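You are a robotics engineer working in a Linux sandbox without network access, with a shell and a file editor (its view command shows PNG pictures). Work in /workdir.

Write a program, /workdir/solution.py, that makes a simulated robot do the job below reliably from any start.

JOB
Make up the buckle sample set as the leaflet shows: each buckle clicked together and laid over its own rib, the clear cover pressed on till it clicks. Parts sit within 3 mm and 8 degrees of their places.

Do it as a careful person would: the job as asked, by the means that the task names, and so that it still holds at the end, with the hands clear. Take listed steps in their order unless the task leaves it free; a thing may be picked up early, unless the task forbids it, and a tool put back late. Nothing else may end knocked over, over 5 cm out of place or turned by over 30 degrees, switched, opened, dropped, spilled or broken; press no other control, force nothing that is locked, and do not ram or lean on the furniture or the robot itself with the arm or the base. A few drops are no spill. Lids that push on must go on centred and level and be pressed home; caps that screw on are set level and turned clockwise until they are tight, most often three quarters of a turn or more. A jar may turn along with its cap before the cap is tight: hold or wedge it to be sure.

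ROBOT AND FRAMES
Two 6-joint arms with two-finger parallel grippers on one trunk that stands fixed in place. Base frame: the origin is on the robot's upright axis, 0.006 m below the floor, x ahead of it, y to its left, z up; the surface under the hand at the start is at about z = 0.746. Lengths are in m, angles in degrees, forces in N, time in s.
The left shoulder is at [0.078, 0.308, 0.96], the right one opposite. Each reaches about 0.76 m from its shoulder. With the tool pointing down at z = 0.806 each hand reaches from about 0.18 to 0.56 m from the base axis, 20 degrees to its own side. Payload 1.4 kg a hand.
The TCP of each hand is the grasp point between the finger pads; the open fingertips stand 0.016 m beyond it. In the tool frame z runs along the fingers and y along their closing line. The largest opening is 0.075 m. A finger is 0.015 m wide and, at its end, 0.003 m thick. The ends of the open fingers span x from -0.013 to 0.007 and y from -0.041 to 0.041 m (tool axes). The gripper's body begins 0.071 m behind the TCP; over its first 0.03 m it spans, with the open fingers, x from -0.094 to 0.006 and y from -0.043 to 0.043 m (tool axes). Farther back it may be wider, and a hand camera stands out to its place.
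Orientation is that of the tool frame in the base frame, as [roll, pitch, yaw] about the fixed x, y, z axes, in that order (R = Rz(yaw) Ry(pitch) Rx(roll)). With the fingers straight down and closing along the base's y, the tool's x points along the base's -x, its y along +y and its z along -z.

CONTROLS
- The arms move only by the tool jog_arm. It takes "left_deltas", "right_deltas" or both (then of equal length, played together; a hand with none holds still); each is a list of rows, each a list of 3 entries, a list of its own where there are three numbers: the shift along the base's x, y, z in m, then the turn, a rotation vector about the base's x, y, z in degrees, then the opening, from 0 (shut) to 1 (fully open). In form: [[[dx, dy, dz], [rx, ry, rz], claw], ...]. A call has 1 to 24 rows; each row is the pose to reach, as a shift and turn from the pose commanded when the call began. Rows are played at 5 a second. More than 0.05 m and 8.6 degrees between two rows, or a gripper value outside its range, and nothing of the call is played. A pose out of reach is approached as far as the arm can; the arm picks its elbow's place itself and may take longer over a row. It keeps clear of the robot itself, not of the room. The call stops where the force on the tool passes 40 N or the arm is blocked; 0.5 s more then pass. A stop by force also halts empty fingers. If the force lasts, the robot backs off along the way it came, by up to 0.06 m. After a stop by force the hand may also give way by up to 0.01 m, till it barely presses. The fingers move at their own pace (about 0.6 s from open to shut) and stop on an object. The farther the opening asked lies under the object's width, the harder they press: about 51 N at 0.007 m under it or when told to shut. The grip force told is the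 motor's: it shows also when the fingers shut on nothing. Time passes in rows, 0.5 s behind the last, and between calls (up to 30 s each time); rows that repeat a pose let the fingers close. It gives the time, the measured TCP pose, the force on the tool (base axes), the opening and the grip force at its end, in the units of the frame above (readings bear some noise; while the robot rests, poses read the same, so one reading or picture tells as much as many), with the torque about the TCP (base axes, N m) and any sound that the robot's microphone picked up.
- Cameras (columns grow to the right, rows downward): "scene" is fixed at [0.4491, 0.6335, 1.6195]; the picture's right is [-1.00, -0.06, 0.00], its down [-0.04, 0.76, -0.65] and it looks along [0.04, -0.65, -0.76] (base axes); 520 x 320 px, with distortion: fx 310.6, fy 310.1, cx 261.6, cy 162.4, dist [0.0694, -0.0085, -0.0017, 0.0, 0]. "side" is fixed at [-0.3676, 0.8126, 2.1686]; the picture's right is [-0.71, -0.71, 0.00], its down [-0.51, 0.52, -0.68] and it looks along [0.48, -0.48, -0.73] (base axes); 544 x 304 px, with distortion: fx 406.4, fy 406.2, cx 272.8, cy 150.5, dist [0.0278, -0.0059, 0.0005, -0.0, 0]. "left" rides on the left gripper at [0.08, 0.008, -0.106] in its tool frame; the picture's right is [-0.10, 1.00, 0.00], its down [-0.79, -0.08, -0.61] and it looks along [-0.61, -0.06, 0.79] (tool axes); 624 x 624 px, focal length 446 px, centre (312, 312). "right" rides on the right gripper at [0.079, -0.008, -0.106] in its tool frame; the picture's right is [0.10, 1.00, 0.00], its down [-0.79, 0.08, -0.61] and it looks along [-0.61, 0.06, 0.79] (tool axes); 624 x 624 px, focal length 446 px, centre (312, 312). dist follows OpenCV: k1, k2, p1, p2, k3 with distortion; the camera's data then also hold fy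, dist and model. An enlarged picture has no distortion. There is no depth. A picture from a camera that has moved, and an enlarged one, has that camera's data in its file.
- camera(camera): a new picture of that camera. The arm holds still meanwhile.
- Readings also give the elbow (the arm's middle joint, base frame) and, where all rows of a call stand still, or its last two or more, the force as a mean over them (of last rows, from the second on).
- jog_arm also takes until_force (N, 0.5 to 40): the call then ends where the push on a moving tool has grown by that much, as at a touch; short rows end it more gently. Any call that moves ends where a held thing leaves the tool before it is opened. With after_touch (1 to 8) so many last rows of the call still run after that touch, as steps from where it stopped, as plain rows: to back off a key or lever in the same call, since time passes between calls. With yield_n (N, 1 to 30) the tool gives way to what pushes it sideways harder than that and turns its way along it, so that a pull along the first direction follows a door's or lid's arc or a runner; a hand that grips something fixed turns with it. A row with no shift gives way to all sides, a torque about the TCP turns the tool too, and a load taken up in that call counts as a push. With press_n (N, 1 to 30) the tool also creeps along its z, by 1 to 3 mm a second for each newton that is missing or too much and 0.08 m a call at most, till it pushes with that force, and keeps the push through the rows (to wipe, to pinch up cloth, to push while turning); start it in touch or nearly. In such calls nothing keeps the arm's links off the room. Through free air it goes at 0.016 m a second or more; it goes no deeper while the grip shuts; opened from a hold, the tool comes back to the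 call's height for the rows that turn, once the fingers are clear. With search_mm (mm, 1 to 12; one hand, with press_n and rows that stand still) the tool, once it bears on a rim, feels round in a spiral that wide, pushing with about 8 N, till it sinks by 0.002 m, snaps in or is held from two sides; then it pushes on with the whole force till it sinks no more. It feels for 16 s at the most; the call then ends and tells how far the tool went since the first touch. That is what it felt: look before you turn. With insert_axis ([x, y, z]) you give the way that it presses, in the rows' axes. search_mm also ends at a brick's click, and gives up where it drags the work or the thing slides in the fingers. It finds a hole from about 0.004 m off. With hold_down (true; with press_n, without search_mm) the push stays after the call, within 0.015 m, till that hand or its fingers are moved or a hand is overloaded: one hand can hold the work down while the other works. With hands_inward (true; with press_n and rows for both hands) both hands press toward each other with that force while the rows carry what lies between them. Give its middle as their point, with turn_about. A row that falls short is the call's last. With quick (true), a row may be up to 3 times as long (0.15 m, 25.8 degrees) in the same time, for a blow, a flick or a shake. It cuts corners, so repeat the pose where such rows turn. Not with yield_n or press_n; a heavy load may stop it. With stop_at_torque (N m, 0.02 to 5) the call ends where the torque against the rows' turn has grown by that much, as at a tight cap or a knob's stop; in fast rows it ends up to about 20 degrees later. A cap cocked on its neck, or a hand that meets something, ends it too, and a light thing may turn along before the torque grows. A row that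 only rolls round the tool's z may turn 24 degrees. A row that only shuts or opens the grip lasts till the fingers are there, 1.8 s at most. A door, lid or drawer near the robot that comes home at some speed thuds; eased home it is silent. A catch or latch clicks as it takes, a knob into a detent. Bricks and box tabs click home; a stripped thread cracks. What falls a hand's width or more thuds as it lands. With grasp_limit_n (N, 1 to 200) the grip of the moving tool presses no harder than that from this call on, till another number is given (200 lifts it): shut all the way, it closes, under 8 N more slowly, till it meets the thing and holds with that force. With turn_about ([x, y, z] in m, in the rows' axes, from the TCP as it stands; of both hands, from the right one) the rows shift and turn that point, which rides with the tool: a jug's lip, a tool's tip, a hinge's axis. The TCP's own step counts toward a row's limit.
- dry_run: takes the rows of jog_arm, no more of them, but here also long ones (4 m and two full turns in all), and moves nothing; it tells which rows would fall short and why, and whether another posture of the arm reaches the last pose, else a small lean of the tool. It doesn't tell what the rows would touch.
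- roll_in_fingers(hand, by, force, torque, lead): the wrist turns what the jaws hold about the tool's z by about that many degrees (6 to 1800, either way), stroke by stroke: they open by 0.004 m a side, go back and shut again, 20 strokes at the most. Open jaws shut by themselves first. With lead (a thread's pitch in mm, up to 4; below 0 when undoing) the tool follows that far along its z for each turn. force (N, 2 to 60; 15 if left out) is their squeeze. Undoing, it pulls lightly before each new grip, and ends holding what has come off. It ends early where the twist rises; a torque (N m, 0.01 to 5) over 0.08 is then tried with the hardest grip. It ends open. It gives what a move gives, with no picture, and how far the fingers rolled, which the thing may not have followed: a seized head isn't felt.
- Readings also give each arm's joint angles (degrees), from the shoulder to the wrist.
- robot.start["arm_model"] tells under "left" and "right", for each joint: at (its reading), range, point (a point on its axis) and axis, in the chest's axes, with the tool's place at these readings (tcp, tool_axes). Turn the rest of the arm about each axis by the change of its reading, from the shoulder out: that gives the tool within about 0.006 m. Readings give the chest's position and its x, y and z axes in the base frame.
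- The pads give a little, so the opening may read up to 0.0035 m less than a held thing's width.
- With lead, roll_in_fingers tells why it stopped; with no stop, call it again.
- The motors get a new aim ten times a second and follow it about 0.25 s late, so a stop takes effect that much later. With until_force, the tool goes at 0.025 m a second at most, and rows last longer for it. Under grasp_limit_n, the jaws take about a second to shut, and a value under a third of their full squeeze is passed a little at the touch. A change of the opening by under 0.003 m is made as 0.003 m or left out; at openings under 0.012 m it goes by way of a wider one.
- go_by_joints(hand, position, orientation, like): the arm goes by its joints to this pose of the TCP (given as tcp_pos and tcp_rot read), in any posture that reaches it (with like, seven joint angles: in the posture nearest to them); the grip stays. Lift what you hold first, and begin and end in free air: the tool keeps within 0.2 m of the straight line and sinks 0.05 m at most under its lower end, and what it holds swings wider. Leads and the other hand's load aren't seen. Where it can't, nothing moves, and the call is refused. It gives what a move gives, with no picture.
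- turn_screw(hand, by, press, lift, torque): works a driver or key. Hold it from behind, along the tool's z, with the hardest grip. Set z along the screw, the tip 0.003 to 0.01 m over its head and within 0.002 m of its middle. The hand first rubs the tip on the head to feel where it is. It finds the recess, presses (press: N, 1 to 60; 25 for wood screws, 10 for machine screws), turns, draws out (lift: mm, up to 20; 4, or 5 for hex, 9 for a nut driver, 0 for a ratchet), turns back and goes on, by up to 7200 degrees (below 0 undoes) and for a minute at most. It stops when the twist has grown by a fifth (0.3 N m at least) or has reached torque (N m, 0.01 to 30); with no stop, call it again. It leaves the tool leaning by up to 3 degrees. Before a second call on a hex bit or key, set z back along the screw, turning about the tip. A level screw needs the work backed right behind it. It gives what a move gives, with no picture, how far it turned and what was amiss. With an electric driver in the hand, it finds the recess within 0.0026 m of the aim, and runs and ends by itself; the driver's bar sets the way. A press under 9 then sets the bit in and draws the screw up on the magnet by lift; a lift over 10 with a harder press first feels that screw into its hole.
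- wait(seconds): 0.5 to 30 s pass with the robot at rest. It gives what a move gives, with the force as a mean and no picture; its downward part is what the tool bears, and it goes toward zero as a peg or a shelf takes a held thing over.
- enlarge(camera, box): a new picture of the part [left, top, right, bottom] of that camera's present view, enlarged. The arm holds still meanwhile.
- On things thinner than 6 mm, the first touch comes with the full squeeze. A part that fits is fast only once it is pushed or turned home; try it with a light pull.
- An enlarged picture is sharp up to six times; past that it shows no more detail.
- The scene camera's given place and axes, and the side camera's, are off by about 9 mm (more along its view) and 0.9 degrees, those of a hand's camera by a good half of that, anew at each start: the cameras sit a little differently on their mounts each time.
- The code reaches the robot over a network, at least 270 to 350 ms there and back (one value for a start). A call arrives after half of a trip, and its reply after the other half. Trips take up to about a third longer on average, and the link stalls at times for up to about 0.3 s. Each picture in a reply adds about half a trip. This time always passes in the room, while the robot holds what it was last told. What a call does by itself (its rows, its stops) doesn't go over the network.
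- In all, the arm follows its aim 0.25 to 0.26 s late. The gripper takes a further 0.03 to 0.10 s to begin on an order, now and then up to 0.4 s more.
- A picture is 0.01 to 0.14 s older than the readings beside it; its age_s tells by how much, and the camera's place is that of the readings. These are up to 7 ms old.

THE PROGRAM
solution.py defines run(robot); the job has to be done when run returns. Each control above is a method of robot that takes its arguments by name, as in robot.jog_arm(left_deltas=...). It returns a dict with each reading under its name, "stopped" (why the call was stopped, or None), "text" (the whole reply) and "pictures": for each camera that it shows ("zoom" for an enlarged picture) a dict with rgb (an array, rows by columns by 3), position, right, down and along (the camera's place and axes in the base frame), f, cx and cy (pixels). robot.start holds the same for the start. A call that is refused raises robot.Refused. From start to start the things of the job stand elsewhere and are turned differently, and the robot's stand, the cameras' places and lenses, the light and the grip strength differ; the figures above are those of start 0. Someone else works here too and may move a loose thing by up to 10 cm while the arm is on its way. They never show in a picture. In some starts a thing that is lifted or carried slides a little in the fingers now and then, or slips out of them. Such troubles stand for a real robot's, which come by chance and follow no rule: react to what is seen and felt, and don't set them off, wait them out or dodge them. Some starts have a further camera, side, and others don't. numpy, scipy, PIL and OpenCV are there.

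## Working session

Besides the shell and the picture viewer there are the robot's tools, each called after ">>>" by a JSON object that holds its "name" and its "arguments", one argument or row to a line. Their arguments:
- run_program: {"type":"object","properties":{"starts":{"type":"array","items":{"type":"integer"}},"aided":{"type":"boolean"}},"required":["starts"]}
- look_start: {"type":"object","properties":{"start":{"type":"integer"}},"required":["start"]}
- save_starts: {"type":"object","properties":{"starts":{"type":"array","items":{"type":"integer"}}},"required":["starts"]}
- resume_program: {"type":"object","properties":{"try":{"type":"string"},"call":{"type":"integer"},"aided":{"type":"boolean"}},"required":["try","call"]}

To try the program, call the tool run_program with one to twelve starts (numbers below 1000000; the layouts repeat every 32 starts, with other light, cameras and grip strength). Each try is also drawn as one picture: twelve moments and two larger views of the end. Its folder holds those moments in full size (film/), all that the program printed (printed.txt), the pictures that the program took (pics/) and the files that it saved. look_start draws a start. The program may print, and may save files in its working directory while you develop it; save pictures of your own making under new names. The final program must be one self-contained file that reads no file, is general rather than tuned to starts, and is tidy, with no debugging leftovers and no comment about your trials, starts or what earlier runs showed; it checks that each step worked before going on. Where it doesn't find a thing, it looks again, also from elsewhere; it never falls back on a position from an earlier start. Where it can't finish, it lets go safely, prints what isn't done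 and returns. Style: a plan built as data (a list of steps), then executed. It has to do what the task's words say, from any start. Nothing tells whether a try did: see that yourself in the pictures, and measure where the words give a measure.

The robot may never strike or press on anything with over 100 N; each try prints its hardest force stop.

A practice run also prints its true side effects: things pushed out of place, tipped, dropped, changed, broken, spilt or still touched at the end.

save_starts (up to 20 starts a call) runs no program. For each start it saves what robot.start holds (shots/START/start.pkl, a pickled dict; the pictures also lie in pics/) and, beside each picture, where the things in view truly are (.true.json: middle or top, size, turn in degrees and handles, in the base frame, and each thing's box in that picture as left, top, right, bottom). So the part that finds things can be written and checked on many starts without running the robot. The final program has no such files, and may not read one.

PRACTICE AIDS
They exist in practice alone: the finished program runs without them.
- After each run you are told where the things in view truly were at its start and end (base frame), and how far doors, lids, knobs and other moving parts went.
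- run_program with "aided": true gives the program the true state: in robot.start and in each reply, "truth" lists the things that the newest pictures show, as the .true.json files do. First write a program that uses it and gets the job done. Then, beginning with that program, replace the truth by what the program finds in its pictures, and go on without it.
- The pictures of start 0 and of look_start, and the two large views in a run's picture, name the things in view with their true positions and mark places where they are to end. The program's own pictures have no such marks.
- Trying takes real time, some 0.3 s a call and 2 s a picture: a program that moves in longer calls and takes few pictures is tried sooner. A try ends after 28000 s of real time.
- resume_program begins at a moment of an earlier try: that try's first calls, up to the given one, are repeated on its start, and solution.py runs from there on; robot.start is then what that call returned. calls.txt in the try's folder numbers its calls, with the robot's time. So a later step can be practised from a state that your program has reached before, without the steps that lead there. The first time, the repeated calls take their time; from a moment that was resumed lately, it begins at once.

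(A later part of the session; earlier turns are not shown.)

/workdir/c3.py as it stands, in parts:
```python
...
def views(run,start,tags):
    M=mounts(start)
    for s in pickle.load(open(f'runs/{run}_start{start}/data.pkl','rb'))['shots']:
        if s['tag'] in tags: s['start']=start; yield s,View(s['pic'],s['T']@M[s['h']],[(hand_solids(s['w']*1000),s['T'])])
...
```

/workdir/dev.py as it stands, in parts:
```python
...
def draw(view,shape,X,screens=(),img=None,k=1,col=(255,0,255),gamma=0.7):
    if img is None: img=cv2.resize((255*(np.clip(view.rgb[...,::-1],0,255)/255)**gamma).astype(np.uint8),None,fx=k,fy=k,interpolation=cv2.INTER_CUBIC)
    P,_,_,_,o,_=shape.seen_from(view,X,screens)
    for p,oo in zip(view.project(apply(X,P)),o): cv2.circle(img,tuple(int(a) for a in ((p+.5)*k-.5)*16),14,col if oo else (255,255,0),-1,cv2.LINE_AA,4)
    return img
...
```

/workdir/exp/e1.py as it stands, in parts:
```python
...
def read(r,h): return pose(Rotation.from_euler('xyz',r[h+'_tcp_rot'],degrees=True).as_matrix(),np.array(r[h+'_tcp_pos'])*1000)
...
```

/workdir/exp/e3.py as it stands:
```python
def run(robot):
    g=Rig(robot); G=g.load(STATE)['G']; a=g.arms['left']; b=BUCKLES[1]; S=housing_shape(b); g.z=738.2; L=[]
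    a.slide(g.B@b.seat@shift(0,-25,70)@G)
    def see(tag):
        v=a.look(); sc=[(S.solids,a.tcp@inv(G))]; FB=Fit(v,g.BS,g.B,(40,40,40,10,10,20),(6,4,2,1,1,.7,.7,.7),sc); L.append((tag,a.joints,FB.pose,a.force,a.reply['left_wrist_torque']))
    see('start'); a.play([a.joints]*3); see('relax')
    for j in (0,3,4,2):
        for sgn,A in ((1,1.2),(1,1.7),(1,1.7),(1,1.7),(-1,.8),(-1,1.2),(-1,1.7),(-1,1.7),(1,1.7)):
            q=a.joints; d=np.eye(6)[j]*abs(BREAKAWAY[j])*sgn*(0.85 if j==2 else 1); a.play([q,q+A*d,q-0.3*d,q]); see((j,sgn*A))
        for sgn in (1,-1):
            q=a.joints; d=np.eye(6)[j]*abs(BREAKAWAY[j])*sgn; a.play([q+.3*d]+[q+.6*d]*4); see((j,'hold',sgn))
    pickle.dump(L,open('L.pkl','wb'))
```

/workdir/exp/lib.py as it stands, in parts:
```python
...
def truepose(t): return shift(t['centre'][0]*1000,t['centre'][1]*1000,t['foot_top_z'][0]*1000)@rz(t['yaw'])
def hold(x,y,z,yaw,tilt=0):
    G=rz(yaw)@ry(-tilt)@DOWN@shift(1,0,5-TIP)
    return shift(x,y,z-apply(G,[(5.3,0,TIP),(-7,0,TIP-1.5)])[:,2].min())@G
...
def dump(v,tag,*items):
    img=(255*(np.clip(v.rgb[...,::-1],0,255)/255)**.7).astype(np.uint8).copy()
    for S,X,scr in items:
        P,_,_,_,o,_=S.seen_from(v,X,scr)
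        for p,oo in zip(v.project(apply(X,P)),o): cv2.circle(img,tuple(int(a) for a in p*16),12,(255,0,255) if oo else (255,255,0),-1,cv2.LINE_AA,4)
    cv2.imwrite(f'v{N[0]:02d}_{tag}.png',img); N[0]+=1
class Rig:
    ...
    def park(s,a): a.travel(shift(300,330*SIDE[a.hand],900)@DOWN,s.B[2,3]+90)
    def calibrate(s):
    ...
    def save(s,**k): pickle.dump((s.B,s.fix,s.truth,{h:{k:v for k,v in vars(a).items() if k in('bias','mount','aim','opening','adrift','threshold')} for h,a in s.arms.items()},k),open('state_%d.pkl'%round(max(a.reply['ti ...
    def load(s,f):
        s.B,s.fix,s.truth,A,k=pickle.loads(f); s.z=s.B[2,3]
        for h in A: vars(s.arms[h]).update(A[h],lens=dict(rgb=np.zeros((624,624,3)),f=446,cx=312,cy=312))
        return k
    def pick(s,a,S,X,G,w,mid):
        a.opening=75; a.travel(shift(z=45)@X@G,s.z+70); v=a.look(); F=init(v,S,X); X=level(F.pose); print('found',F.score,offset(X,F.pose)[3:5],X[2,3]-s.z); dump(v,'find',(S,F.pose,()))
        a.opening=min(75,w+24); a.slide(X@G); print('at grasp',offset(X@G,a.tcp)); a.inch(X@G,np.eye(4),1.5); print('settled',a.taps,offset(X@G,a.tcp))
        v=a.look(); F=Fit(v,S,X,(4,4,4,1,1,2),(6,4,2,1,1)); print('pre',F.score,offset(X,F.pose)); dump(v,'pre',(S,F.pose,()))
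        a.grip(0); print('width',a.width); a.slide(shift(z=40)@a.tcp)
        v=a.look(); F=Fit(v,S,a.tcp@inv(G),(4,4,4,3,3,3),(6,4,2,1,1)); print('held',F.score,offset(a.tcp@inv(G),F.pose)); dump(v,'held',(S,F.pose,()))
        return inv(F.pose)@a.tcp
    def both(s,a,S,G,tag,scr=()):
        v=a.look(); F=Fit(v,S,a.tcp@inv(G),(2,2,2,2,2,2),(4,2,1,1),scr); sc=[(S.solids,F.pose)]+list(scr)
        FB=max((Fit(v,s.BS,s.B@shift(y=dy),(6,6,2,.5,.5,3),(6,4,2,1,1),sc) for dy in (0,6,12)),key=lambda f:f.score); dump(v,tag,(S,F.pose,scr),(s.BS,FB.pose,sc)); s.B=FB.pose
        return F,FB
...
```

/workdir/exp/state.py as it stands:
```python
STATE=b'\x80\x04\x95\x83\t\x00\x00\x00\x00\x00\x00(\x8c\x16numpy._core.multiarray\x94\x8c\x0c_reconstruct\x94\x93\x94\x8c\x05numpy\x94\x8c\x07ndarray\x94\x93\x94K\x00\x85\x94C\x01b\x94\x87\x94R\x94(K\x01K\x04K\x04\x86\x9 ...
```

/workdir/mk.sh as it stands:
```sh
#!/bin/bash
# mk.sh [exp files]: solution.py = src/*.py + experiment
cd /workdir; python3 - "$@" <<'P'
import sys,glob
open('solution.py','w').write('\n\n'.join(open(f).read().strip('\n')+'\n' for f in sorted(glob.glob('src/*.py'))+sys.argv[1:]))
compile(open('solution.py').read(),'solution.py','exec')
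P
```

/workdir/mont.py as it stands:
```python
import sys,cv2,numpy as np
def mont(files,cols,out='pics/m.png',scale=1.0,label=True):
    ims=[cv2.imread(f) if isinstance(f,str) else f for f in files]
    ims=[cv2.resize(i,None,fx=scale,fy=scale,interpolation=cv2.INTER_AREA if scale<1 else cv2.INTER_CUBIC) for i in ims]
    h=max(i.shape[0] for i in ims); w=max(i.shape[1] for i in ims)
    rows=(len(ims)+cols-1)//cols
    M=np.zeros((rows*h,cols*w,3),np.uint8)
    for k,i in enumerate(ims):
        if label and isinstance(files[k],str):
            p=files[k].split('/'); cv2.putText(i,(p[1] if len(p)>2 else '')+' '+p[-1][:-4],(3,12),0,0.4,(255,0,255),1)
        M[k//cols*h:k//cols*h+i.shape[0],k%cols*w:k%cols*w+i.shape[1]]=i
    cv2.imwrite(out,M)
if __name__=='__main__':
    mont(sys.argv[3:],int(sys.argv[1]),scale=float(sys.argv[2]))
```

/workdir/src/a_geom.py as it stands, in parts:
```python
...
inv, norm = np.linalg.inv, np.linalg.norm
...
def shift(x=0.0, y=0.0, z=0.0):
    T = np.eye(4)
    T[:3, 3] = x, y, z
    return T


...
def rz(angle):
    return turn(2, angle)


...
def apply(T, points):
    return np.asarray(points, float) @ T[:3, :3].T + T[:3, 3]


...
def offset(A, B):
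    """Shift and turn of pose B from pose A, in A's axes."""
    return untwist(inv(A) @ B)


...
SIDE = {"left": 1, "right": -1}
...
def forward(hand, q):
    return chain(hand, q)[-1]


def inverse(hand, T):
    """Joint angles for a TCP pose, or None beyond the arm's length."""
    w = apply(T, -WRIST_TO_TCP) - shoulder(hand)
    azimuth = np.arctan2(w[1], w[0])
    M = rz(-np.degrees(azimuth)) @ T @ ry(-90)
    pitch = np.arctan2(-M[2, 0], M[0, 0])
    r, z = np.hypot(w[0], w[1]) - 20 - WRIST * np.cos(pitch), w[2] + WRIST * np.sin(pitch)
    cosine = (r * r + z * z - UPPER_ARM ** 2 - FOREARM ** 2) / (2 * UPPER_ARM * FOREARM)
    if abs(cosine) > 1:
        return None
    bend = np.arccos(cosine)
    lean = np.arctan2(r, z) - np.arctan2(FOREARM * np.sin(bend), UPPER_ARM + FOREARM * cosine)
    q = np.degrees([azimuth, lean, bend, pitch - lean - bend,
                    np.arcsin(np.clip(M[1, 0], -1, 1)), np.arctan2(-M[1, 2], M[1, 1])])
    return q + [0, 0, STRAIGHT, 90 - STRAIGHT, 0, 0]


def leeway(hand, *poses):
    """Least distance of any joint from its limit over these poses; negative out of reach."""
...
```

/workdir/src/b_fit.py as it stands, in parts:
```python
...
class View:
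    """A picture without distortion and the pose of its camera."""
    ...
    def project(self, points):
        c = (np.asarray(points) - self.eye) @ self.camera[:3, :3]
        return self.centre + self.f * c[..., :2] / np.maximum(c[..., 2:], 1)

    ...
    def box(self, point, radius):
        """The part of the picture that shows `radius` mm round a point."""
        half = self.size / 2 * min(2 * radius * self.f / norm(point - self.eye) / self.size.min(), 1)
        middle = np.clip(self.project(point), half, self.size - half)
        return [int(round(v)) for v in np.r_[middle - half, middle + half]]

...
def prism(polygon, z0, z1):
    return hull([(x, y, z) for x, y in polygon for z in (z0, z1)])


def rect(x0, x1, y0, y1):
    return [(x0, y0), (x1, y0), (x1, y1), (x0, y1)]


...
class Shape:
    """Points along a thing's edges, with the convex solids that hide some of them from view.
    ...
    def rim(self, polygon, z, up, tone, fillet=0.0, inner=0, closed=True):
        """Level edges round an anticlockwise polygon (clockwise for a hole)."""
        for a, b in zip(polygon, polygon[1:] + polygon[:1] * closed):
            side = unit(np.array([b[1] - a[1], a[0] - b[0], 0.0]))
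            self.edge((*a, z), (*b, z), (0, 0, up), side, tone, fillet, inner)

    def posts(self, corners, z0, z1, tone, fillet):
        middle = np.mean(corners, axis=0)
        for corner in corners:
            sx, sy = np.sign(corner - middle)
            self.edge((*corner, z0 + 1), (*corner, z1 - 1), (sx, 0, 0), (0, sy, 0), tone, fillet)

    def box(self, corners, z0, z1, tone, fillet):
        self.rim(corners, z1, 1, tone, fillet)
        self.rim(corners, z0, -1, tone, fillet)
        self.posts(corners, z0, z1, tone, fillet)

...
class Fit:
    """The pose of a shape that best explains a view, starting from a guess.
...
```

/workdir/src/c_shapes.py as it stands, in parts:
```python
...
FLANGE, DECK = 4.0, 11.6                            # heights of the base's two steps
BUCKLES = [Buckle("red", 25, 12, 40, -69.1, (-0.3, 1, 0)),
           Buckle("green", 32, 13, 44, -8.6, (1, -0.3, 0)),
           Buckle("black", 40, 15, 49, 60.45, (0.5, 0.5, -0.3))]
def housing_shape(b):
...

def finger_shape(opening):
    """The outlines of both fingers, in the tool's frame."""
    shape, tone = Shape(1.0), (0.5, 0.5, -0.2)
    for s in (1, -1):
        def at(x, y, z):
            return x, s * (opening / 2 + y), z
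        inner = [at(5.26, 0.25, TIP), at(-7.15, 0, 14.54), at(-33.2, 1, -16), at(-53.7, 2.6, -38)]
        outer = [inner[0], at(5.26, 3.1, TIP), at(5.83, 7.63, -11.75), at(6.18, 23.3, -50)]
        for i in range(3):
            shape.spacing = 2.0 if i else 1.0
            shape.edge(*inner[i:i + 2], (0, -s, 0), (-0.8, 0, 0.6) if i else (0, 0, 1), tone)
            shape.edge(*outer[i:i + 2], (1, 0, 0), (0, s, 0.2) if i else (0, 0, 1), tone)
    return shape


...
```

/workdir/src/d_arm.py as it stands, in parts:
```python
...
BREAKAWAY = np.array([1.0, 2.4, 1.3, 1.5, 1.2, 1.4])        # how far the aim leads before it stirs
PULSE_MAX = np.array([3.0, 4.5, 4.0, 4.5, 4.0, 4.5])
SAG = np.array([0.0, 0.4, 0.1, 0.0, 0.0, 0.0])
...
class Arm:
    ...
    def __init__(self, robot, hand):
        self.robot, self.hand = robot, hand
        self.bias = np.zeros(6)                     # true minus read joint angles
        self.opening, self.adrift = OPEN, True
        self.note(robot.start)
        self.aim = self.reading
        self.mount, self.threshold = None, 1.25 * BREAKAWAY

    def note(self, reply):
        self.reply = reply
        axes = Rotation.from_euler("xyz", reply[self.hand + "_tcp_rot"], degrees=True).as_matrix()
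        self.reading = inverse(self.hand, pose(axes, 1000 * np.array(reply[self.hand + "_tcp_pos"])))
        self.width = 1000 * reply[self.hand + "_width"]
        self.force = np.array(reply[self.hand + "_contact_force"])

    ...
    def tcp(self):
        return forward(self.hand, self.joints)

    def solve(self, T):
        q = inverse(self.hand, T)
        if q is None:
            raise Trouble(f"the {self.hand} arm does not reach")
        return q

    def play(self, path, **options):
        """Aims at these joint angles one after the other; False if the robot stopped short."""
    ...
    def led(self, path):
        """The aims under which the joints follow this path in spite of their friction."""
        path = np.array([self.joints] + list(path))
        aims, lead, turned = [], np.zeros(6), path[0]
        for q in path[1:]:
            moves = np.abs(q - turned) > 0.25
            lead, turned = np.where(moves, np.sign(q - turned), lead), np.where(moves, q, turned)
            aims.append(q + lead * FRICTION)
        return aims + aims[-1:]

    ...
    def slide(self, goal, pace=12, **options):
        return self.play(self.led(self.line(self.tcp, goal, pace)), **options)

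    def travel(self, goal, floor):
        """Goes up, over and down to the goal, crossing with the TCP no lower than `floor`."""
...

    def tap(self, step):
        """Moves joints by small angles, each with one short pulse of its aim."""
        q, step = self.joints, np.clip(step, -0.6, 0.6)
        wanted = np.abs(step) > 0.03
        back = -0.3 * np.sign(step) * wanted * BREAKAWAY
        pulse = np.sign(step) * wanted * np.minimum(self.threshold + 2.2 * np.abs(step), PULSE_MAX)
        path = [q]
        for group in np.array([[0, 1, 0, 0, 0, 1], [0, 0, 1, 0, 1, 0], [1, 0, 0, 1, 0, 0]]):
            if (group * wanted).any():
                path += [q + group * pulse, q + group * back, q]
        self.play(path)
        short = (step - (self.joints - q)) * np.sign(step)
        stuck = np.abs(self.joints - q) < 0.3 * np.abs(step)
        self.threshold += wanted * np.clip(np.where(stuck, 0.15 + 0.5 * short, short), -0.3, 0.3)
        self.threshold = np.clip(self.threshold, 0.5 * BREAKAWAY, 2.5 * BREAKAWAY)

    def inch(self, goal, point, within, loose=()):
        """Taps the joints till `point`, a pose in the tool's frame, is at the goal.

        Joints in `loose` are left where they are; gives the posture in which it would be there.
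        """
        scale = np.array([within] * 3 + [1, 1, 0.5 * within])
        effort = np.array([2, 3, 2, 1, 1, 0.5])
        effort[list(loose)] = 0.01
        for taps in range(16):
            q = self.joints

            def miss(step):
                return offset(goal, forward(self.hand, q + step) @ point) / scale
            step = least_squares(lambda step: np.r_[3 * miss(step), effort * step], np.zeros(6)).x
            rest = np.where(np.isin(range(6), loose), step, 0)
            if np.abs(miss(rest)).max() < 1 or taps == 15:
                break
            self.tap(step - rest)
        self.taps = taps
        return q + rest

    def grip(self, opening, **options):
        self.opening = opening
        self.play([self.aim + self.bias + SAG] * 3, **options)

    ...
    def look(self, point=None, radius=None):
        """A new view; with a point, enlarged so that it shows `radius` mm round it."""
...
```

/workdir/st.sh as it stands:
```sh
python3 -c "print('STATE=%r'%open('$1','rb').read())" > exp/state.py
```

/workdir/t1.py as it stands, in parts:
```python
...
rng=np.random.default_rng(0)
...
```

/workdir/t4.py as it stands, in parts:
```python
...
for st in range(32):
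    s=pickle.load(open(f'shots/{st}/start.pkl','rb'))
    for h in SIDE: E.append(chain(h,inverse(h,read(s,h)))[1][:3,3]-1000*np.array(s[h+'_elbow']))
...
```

```bash
cd /workdir && python3 - <<'E'
s=open('/workdir/src/a_geom.py').read()
s=s.replace('''def inverse(hand, T):''','''def jacobian(hand, q, point=np.eye(4)):
    """Shift and turn, per degree of each joint, of a pose that rides with the tool."""
    here = forward(hand, q) @ point
    return np.array([offset(here, forward(hand, q + d) @ point) for d in 0.1 * np.eye(6)]).T / 0.1


def inverse(hand, T):''')
open('/workdir/src/a_geom.py','w').write(s)
s=open('/workdir/src/d_arm.py').read()
a=s.index('        axes = Rotation.from_euler'); b=s.index('        self.width = 1000')
s=s[:a]+'''        angles, sign = reply[self.hand + "_joint angles"], -SIDE[self.hand]
        q = np.array([sign * angles[0], angles[1], angles[3], angles[4],
                      sign * (90 - angles[5]), sign * angles[6]])
        J = jacobian(self.hand, q)[:3]              # the position is read finer than the angles
        rest = apply(inv(forward(self.hand, q)), 1000 * np.array(reply[self.hand + "_tcp_pos"]))
        self.reading = q + J.T @ np.linalg.solve(J @ J.T + 16 * np.eye(3), rest)
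'''+s[b:]
a=s.index('    def tap'); b=s.index('    def grip')
s=s[:a]+'''    def tap(self, step):
        """Moves joints by small angles, each with one short pulse of its aim."""
        q, way, size = self.joints, np.sign(step), np.minimum(np.abs(step), 0.6)
        index = (way > 0).astype(int), np.arange(6)
        pulse = way * np.minimum(self.threshold[index] + 2 * size, 2.8 * BREAKAWAY)
        rest = q - 0.2 * LEAN
        path = [rest]
        for group in np.array([[0, 0, 1, 0, 1, 1], [1, 0, 0, 1, 0, 0]]):
            if (group * way).any():
                path += [rest + group * pulse, rest - 0.3 * group * way * BREAKAWAY, rest]
        self.play(path + [q + 0.5 * way * size + LEAN] * 2)
        went = (self.joints - q) * way
        change = np.clip(size - went + 0.1 * (went < 0.05), -0.25, 0.25) * np.abs(way)
        self.threshold[index] = np.clip(self.threshold[index] + change, 0.5 * BREAKAWAY, 2.5 * BREAKAWAY)

    def inch(self, goal, point, within, dive=False):
        """Taps joints till `point`, a pose in the tool's frame, is that near to the goal.

        With `dive` it need only lie on the arc that the shoulder alone would lower it along.
        Tells whether it was there already, and the posture at the goal.
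        """
        for taps in range(13):
            q = self.joints
            for _ in range(2):
                J = jacobian(self.hand, q, point) / np.array(within)[:, None]
                miss = offset(forward(self.hand, q) @ point, goal) / within
                q[1] += dive * miss[2] / J[2, 1]
            if dive:
                along = np.eye(6) - np.outer(J[:, 1] / J[2, 1], np.eye(6)[2])
                J, miss = along @ J, along @ miss
            if np.abs(miss).max() < 1 or taps == 12:
                self.taps = taps
                return taps == 0, q
            choices = []
            for used in itertools.product((0, 1), (0,), *[(0, 1)] * 4):
                A = J * used
                step = np.linalg.solve(A.T @ A + 0.05 * np.eye(6), A.T @ miss)
                cost = np.sum((miss - A @ step) ** 2) + np.sum((A * SCATTER) ** 2) + 0.1 * sum(used)
                choices.append((cost, step))
            self.tap(min(choices[1:], key=lambda choice: choice[0])[1])

'''+s[b:]
s=s.replace("PULSE_MAX = np.array([3.0, 4.5, 4.0, 4.5, 4.0, 4.5])","SCATTER = np.array([0.1, 0.3, 0.15, 0.1, 0.08, 0.1])        # how much a tap's step varies\nLEAN = np.array([0.4, 0.0, 0.0, 0.6, 0.5, 0.55])            # takes up the gears' play on one side")
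s=s.replace("None, 1.25 * BREAKAWAY","None, np.tile(1.25 * BREAKAWAY, (2, 1))").replace("return aims + aims[-1:]","return aims + aims[-1:] * 2 + [path[-1] + LEAN] * 2")
open('/workdir/src/d_arm.py','w').write(s)
s=open('/workdir/exp/lib.py').read()
s=s.replace("a.inch(X@G,np.eye(4),1.5)","a.inch(X@G,np.eye(4),(1.5,2,1.5,1,1,2))")
open('/workdir/exp/lib.py','w').write(s)
E
sed -i 's/q=a.inch(g.B@lip,inv(G),0.5,loose=\[1\])/_,q=a.inch(g.B@lip,inv(G),(.5,.5,1,1,1,.6),True)/; s/,a.threshold)/,a.threshold.ravel())/; s/q0=a.joints; a.play(a.led(np.linspace(q0,q+\[0,.6,0,0,0,0\],6)\[1:\]))/q0=a.joints; a.play([u+LEAN+[0,1.8,0,0,0,0] for u in np.linspace(q0,q+[0,.6,0,0,0,0],5)])/' exp/e3.py; ./mk.sh exp/lib.py exp/state.py exp/e3.py
```

```text
(no output)
```

>>> {"name": "resume_program", "arguments": {
  "try": "010_start3",
  "call": 41,
  "aided": true
}}

```text
start 3: the program ran to its end; ended at 216 s after 92 calls; force stops 0; side effects: buckle medium socket is still touched; picture: runs/018_start3/film.png
truly, at the start (base frame, m): grey sample base middle [0.377, -0.016, 0.753], turned -72.0 degrees; red buckle housing middle [0.519, 0.075, 0.746], turned -77.0 degrees; green buckle housing middle [0.459, 0.184, 0.747], turned -124.0 degrees; black buckle housing middle [0.668, 0.236, 0.748], turned -76.0 degrees; red buckle tongue middle [0.454, -0.382, 0.746], turned -84.0 degrees; green buckle tongue middle [0.401, -0.271, 0.747], turned -98.0 degrees; black buckle tongue middle [0.654, -0.427, 0.748], turned -98.0 degrees; clear sample cover middle [0.66, 0.012, 0.764], turned -100.0 degrees
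truly, at the end (base frame, m): grey sample base middle [0.377, -0.016, 0.753], turned -72.0 degrees; red buckle housing middle [0.519, 0.075, 0.746], turned -77.0 degrees; green buckle housing middle [0.364, 0.004, 0.822], turned -71.0 degrees; black buckle housing middle [0.668, 0.236, 0.748], turned -76.0 degrees; red buckle tongue middle [0.454, -0.382, 0.746], turned -84.0 degrees; green buckle tongue middle [0.401, -0.271, 0.747], turned -98.0 degrees; black buckle tongue middle [0.654, -0.427, 0.748], turned -98.0 degrees; clear sample cover middle [0.66, 0.012, 0.764], turned -100.0 degrees
```

```bash
cd /workdir && cat > exp/e4.py <<'E'
def run(robot):
    g=Rig(robot); G=g.load(STATE)['G']; a=g.arms['left']; b=BUCKLES[1]; S=housing_shape(b); g.z=738.2; rng=np.random.default_rng(0)
    lip=b.seat@shift(z=b.rib_height-.3)
    for trial in range(6):
        a.slide(g.B@lip@shift(*rng.uniform(-15,15,2),40)@G); a.slide(g.B@lip@shift(z=8)@G)
        for i in range(6):
            F,FB=g.both(a,S,G,'over'); G=inv(F.pose)@a.tcp
            q0=a.joints; e=min((offset(g.B@lip,forward('left',q0+np.eye(6)[1]*d)@inv(G)) for d in np.arange(-1,3,.01)),key=lambda o:abs(o[2]))
            _,q=a.inch(g.B@lip,inv(G),(.5,.5,1,1,1,.6),True); print('  arc err',e,'taps',a.taps,'gap',(q-a.joints)[1].round(2))
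            if a.taps==0: break
        q0=a.joints; a.play([u+LEAN+[0,1.8,0,0,0,0] for u in np.linspace(q0,q+[0,.6,0,0,0,0],5)]); B0=g.B
        F,FB=g.both(a,S,G,'down'); print('down',offset(g.B@b.seat,F.pose),a.joints-q,offset(B0,g.B)[:3])
        a.slide(shift(z=25)@a.tcp,pace=6)
    print(a.threshold)
E
./mk.sh exp/lib.py exp/state.py exp/e4.py
```

```text
(no output)
```

>>> {"name": "resume_program", "arguments": {
  "try": "010_start3",
  "call": 41,
  "aided": true
}}

```text
start 3: the program ran to its end; ended at 273 s after 85 calls; force stops 0; side effects: buckle medium socket is still touched; picture: runs/019_start3/film.png
truly, at the start (base frame, m): grey sample base middle [0.377, -0.016, 0.753], turned -72.0 degrees; red buckle housing middle [0.519, 0.075, 0.746], turned -77.0 degrees; green buckle housing middle [0.459, 0.184, 0.747], turned -124.0 degrees; black buckle housing middle [0.668, 0.236, 0.748], turned -76.0 degrees; red buckle tongue middle [0.454, -0.382, 0.746], turned -84.0 degrees; green buckle tongue middle [0.401, -0.271, 0.747], turned -98.0 degrees; black buckle tongue middle [0.654, -0.427, 0.748], turned -98.0 degrees; clear sample cover middle [0.66, 0.012, 0.764], turned -100.0 degrees
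truly, at the end (base frame, m): grey sample base middle [0.376, -0.015, 0.753], turned -72.0 degrees; red buckle housing middle [0.519, 0.075, 0.746], turned -77.0 degrees; green buckle housing middle [0.388, 0.001, 0.79], turned -72.0 degrees; black buckle housing middle [0.668, 0.236, 0.748], turned -76.0 degrees; red buckle tongue middle [0.454, -0.382, 0.746], turned -84.0 degrees; green buckle tongue middle [0.401, -0.271, 0.747], turned -98.0 degrees; black buckle tongue middle [0.654, -0.427, 0.748], turned -98.0 degrees; clear sample cover middle [0.66, 0.012, 0.764], turned -100.0 degrees; leaflet middle [0.832, -0.122, 0.873], turned -97.0 degrees
  arc err [-1.79 -3.78  0.02 -0.76  1.02 -0.07] taps 4 gap 1.26
  arc err [ 0.05 -0.14 -0.02  0.27  0.48 -0.47] taps 0 gap 1.25
down [ 0.59  0.23 11.87  0.3   0.47 -0.36] [-0.06 -0.07  0.01 -0.08  0.08  0.  ] [-0.03 -0.29 -0.84]
  arc err [-4.74 -3.5   0.   -0.41  1.27 -0.18] taps 4 gap 1.17
  arc err [-0.26 -0.29  0.02  0.47  0.21  0.05] taps 0 gap 1.12
down [-0.6  -0.47  9.52  0.29  0.44  0.13] [-0.04  0.26  0.05 -0.04  0.02 -0.09] [-0.25 -0.61 -0.92]
  arc err [-5.44  0.55  0.01 -0.35  1.09  0.16] taps 12 gap 0.83
  arc err [ 0.99 -0.79  0.03 -1.11 -0.63 -0.23] taps 1 gap 0.82
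  arc err [ 0.36  0.23  0.01 -0.93 -0.39 -0.33] taps 0 gap 0.84
down [ 0.03 -0.11  9.48 -1.08 -0.11 -0.3 ] [-0.08  0.28 -0.   -0.02  0.11 -0.  ] [-0.27 -0.42 -0.89]
  arc err [-4.25  0.78 -0.01 -0.36  0.67  0.09] taps 4 gap 1.1
  arc err [ 0.7  -0.14  0.03 -0.79 -0.7   0.08] taps 1 gap 1.09
  arc err [-0.11 -0.11  0.02 -0.81 -0.69 -0.49] taps 0 gap 1.09
down [ 0.02 -0.11 10.79 -0.86 -0.57 -0.5 ] [-0.04  0.08  0.01 -0.07  0.02  0.01] [-0.01 -0.26 -0.7 ]
  arc err [-4.12  0.15  0.03 -0.62  0.67  0.39] taps 6 gap 1.07
  arc err [-0.09 -0.65  0.02 -1.03 -0.61 -0.01] taps 4 gap 1.14
  arc err [-0.19 -0.53 -0.03 -1.02 -0.66  0.04] taps 2 gap 1.05
  arc err [-0.21 -0.08 -0.01 -0.91 -0.67  0.18] taps 0 gap 1.08
down [-0.1  -0.3  10.   -1.15 -0.31  0.26] [-0.09  0.25 -0.02  0.12 -0.    0.  ] [-0.81 -1.14 -0.87]
  arc err [-2.7  -2.72  0.02 -0.62  0.71 -0.01] taps 1 gap 1.18
  arc err [-0.26  0.15  0.02  0.18  0.12 -0.1 ] taps 0 gap 1.16
down [-0.45 -0.11  9.64  0.04  0.42  0.04] [-0.07  0.23  0.03  0.04  0.11  0.01] [-0.76 -0.56 -0.75]
[[1.25 3.   1.62 1.88 1.62 1.93]
 [1.25 3.   1.62 1.76 1.58 1.72]]
```

```bash
cd /workdir
cat > t2.py <<'E'
from c3 import *
def cover(cx=99.5,cy=51.5,h=32,r=1,kx=23,ky=7,k1=47,kr=1.5,k0=32,ox=0,oy=0):
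    S=Shape(4); S.box(rect(-cx,cx,-cy,cy),0,h,(0.6,0.6,-.8),r); S.spacing=1; R=rect(-kx+ox,kx+ox,-ky+oy,ky+oy); S.box(R,k0,k1,(.7,.5,-0.4),kr); S.solids=[prism(R,k0,k1)]; return S
def init(v,S,X):
    return max((Fit(v,S,X@shift(a,b),(20,20,8,3,3,5),(12,8,5,3,2,1),prior=X) for a in (-12,0,12) for b in (-12,0,12)),key=lambda f:f.score)
items=[]
for s,v in views('008',7,['clear sample cover','full clear sample cover']):
    X=truepose(s['truth']['clear sample cover']); F=init(v,cover(),X); items.append([v,F.pose,(),{},X])
p=dict(cy=51.5,h=32,r=1,kx=23,ky=7,k1=47,kr=1.5,k0=32,ox=0,oy=0)
p=calibrate(cover,p,items,list(p),reach=(3,1),rounds=12,sp=(15,15,10,3,3,4))
p=calibrate(cover,p,items,list(p),reach=(1.5,1),rounds=12,sp=(15,15,10,3,3,4))
mont.mont([draw(items[i][0],cover(**p),items[i][1]) for i in (0,1,3,7,11,15)],3,scale=0.9)
E
python3 t2.py
```

```text
cy=51.25, h=35.19, r=4.11, kx=23.82, ky=6.75, k1=49.55, kr=1.38, k0=33.97, ox=0.07, oy=-0.02
  score [0.92 0.92 0.92 0.93 0.96 0.97 0.97 0.97] med 0.97 res 0.037
cy=51.28, h=35.23, r=4.24, kx=23.82, ky=6.74, k1=49.57, kr=1.38, k0=33.99, ox=0.05, oy=-0.01
  score [0.88 0.92 0.93 0.94 0.97 0.97 0.97 0.97] med 0.97 res 0.035
```

View /workdir/pics/m.png

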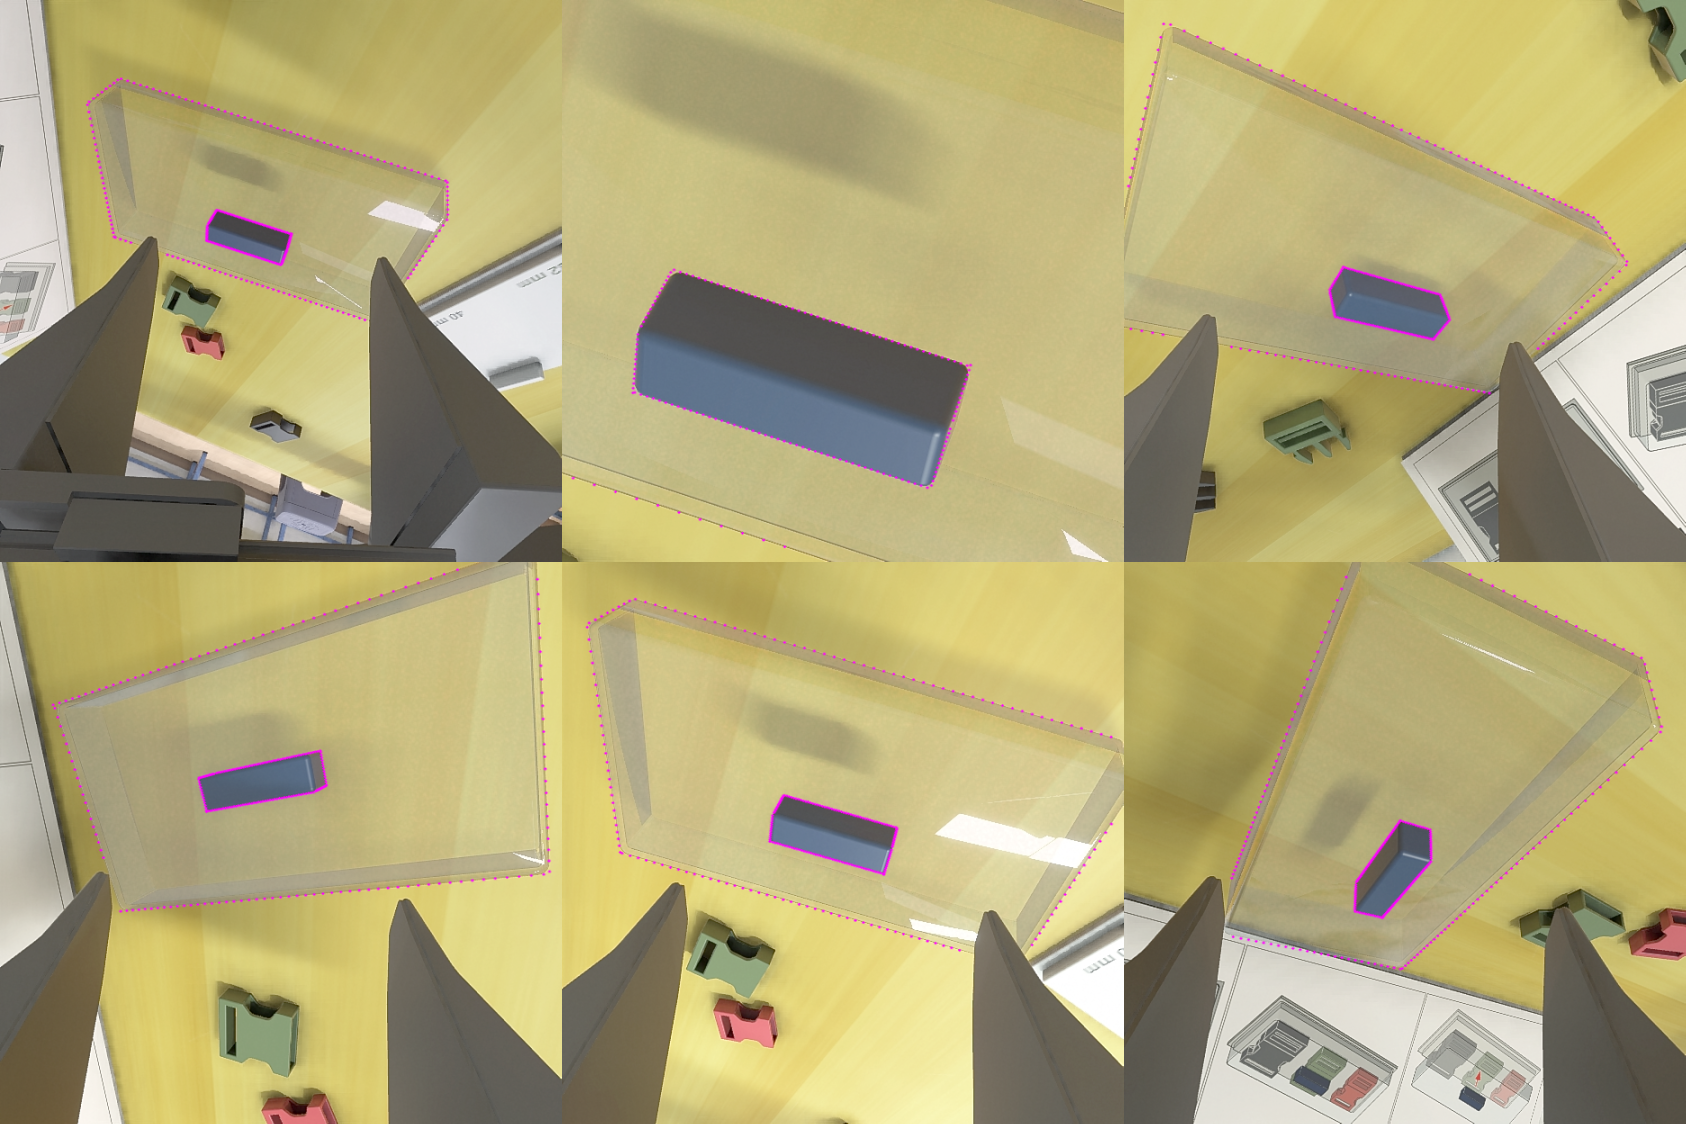

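```bash
cd /workdir && sed -i 's/S.box(rect(-cx,cx,-cy,cy),0,h,(0.6,0.6,-.8),r);/Q=rect(-cx,cx,-cy,cy); t=(0.6,0.6,-.8); S.rim(Q,h,1,t,r); S.rim(Q,0,-1,t,rb); S.posts(Q,0,h,t,rp);/; s/ox=0,oy=0):/ox=0,oy=0,rb=0.3,rp=2):/; s/k0=32,ox=0,oy=0)$/k0=32,rp=2)/' t2.py && python3 t2.py
cat > t5.py <<'E'
from dev import *
ims=[]
x,y=np.meshgrid(np.arange(1000,100,-5.),np.arange(800,-850,-5.),indexing='ij')
for st in range(32):
    s=pickle.load(open(f'shots/{st}/start.pkl','rb')); v=View(s['pictures']['scene'])
    px=v.project(np.dstack([x,y,0*x+742])).astype(np.float32); o=cv2.remap(v.rgb,px[...,0],px[...,1],cv2.INTER_LINEAR)[...,::-1]
    o=(255*(o/255)**.8).astype(np.uint8).copy(); cv2.putText(o,str(st),(3,14),0,.5,(255,0,255),1); cv2.rectangle(o,(140,123),(180,145),(255,0,0),1); ims.append(o)
mont.mont(ims,5)
E
python3 t5.py
```

```text
cy=51.23, h=32.33, r=4.09, kx=23.83, ky=6.74, k1=46.69, kr=1.35, k0=31.13, rp=3.97
  score [0.92 0.92 0.93 0.94 0.96 0.97 0.97 0.97] med 0.98 res 0.029
cy=51.24, h=32.37, r=4.31, kx=23.82, ky=6.74, k1=46.63, kr=1.35, k0=31.05, rp=4.07
  score [0.89 0.92 0.93 0.93 0.97 0.97 0.97 0.97] med 0.98 res 0.029
```

View /workdir/pics/m.png

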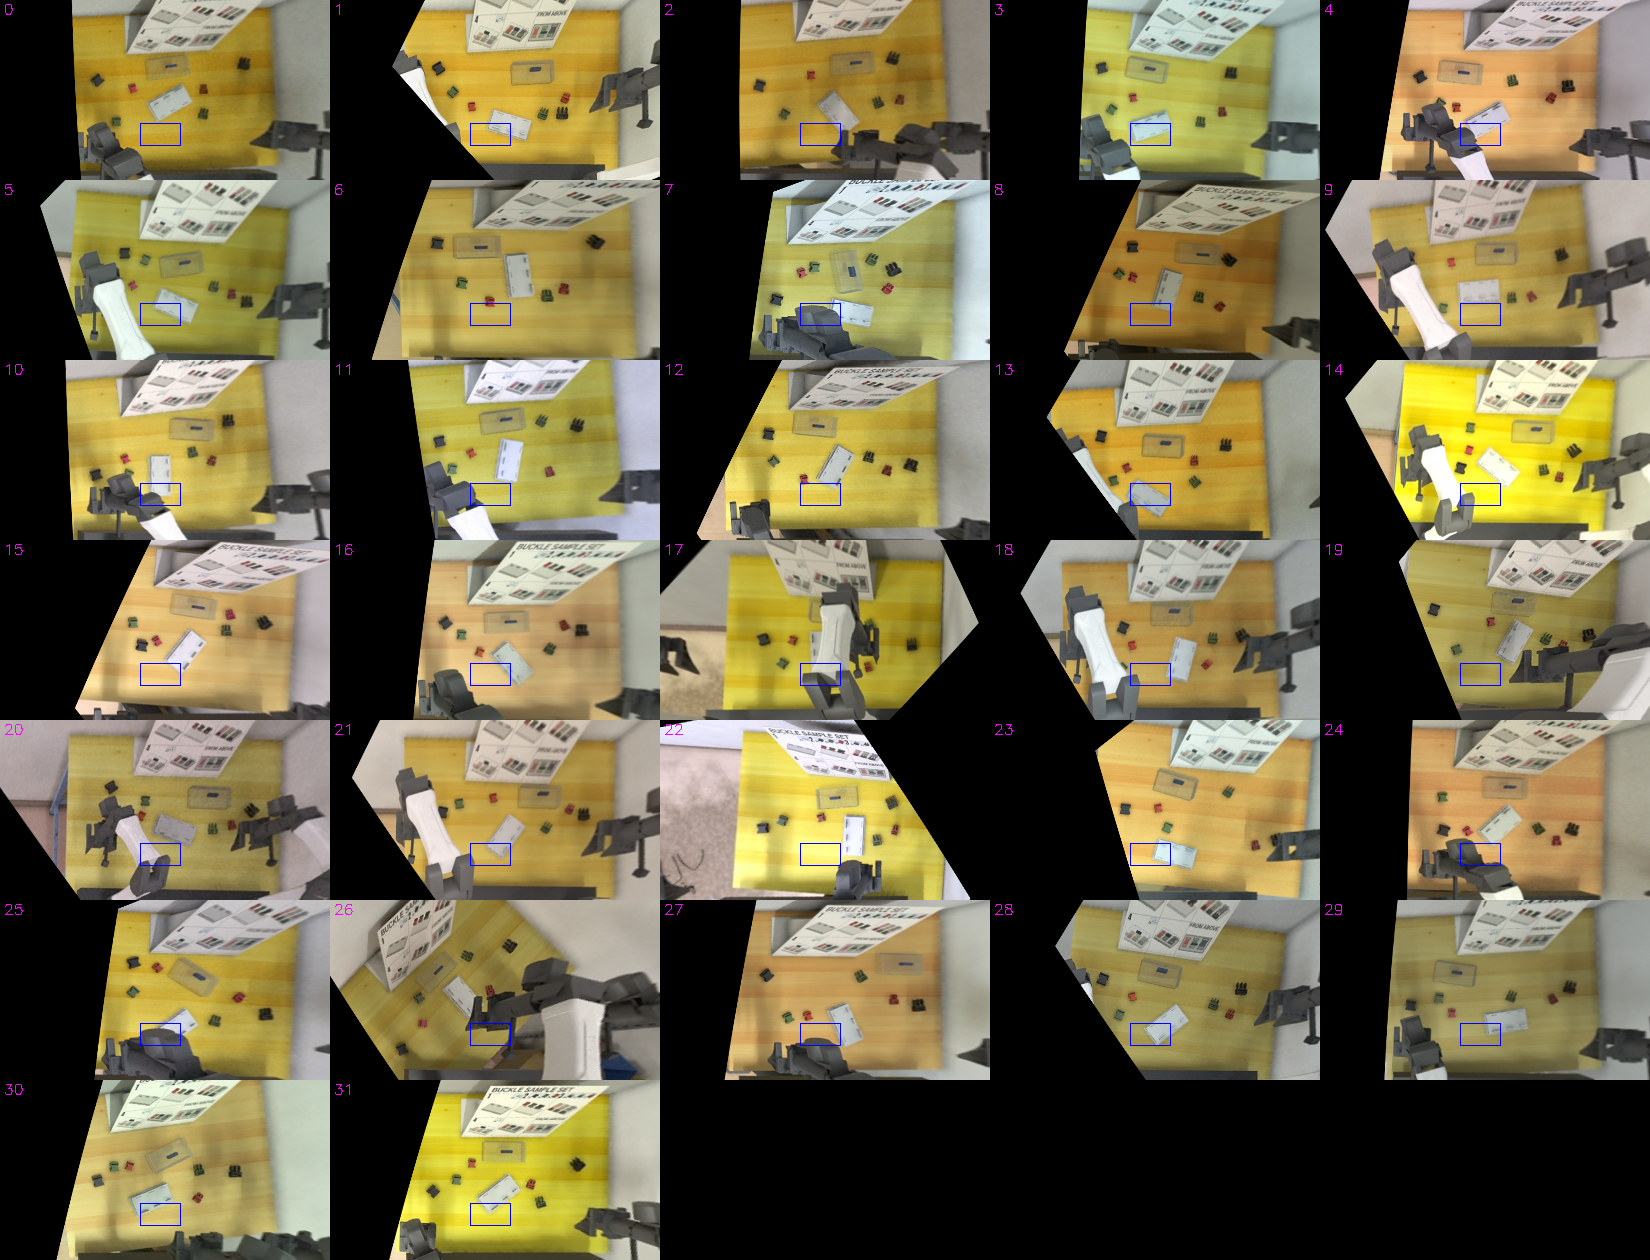

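```bash
cd /workdir && python3 - <<'E'
s=open('/workdir/src/c_shapes.py').read()
s=s.replace('''def finger_shape''','''def cover_shape():
    shape, tone = Shape(4.0), (0.6, 0.6, -0.8)
    walls, knob = rect(-99.5, 99.5, -51.25, 51.25), rect(-23.8, 23.8, -6.75, 6.75)
    shape.rim(walls, ROOF, 1, tone, 4.3)
    shape.rim(walls, 0, -1, tone, 0.3)
    shape.posts(walls, 0, ROOF, tone, 4.0)
    shape.spacing = 1.0
    shape.box(knob, ROOF - 1.35, KNOB, (0.7, 0.5, -0.4), 1.35)
    shape.solids = [prism(knob, ROOF - 1.35, KNOB)]
    return shape


def finger_shape''').replace('''BUCKLES = [''','''ROOF, KNOB = 32.4, 46.6                             # heights of the cover and of its knob
BUCKLES = [''')
open('/workdir/src/c_shapes.py','w').write(s)
E
./st.sh runs/014_start3/state_209.pkl; cat > exp/e5.py <<'E'
def run(robot):
    g=Rig(robot); g.load(STATE); a=g.arms['right']; b=BUCKLES[2]; g.z=738.2
    G=b.seat@hold(0,b.slot_y,2,180); a.opening=30; a.travel(g.B@shift(z=25)@G,g.z+70); v=a.look(); g.B=init(v,g.BS,g.B,5).pose
    a.slide(g.B@G,6); a.grip(0); print(a.width,a.force); a.slide(shift(z=30)@a.tcp); print(a.force); v=a.look(); F=init(v,g.BS,a.tcp@inv(G),5); print(F.score,offset(a.tcp@inv(G),F.pose)); dump(v,'base',(g.BS,F.pose,())); G=inv(F.pose)@a.tcp
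    g.B=shift(315,-10,g.z)@rz(-115); a.travel(g.B@shift(z=2)@G,g.z+60); a.grip(25); a.slide(shift(z=60)@a.tcp); g.park(a)
    a=g.arms['left']; S=cover_shape(); X=g.fix@truepose(g.truth['clear sample cover'])
    for tilt in range(20,60,3):
        G=hold(0,0,ROOF+3,90,tilt)
        if leeway('left',X@G,shift(z=45)@X@G)>2: break
    print('tilt',tilt); G=g.pick(a,S,X,G,47.6,None); g.save(G=G)
    a.travel(g.B@shift(z=35)@G,g.z+110); g.save(G=G)
    F,FB=g.both(a,S,G,'over'); print(F.score,FB.score,offset(g.B,F.pose),offset(a.tcp@inv(G),F.pose))
E
./mk.sh exp/lib.py exp/state.py exp/e5.py
```

```text
(no output)
```

>>> {"name": "resume_program", "arguments": {
  "try": "014_start3",
  "call": 94,
  "aided": true
}}

```text
start 3: the program ran to its end; ended at 290 s after 33 calls; force stops 0; side effects: sample cover is still touched; picture: runs/020_start3/film.png
truly, at the start (base frame, m): grey sample base middle [0.377, -0.016, 0.753], turned -72.0 degrees; red buckle housing middle [0.519, 0.075, 0.746], turned -77.0 degrees; green buckle housing middle [0.459, 0.184, 0.747], turned -124.0 degrees; black buckle housing middle [0.668, 0.236, 0.748], turned -76.0 degrees; red buckle tongue middle [0.454, -0.382, 0.746], turned -84.0 degrees; green buckle tongue middle [0.401, -0.271, 0.747], turned -98.0 degrees; black buckle tongue middle [0.654, -0.427, 0.748], turned -98.0 degrees; clear sample cover middle [0.66, 0.012, 0.764], turned -100.0 degrees
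truly, at the end (base frame, m): grey sample base middle [0.319, -0.011, 0.753], turned -115.0 degrees; red buckle housing middle [0.519, 0.075, 0.746], turned -77.0 degrees; green buckle housing middle [0.339, -0.01, 0.759], turned -115.0 degrees; black buckle housing middle [0.668, 0.236, 0.748], turned -76.0 degrees; red buckle tongue middle [0.454, -0.382, 0.746], turned -84.0 degrees; green buckle tongue middle [0.32, -0.001, 0.759], turned -115.0 degrees; black buckle tongue middle [0.654, -0.427, 0.748], turned -98.0 degrees; clear sample cover middle [0.311, 0.0, 0.809], turned -114.0 degrees
4.4 [-1.5 -2.   0.8]
[ 0.3 -0.5 -2.3]
0.7757847533632287 [ 2.31  0.09 -4.08 -0.7   0.11  0.02]
tilt 44
found 0.8333333333333334 [-0.15  0.04] -0.46250876630062976
at grasp [-17.37   0.54  -7.85   0.33  -1.8   -0.69]
settled 12 [-10.51  -1.21  -3.85   0.42  -1.54  -0.49]
pre 0.7755102040816326 [-0.68 -0.22  0.71  0.11 -0.29 -0.34]
width 47.0
held 0.3259668508287293 [ 0.54  0.79  3.64 -0.67  0.47 -0.72]
0.26666666666666666 0.7374517374517374 [-5.63 -4.8  57.96 -0.36  0.44 -0.35] [ 0.17 -0.01  0.17 -0.06 -0.09 -0.21]
```

```bash
cd /workdir; ls runs/020_start3 runs/020_start3/film; cat runs/020_start3/calls.txt | tail -33| tr '\n' ';'; python3 mont.py 3 0.8 runs/020_start3/v0*
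```

```text
runs/020_start3:
calls.txt
film
film.png
pics
printed.txt
solution.py
state_282.pkl
state_289.pkl
v00_base.png
v01_find.png
v02_pre.png
v03_held.png
v04_over.png

runs/020_start3/film:
00_184s.png
01_194s.png
02_205s.png
03_205s.png
04_218s.png
05_232s.png
06_245s.png
07_259s.png
08_273s.png
09_273s.png
10_288s.png
11_290s.png
95 213.8 s jog_arm;96 214.1 s camera;97 217.6 s jog_arm;98 219.3 s jog_arm;99 221.7 s jog_arm;100 222.1 s camera;101 227.1 s jog_arm;102 228.8 s jog_arm;103 232.0 s jog_arm;104 237.5 s jog_arm;105 243.1 s jog_arm;106 244.7 s jog_arm;107 245.1 s camera;108 248.6 s jog_arm;109 251.2 s jog_arm;110 253.9 s jog_arm;111 256.5 s jog_arm;112 259.1 s jog_arm;113 261.8 s jog_arm;114 264.5 s jog_arm;115 267.2 s jog_arm;116 269.2 s jog_arm;117 271.3 s jog_arm;118 273.3 s jog_arm;119 275.3 s jog_arm;120 277.4 s jog_arm;121 277.7 s camera;122 279.6 s jog_arm;123 282.4 s jog_arm;124 282.7 s camera;125 288.4 s jog_arm;126 289.4 s jog_arm;127 289.7 s camera;
```

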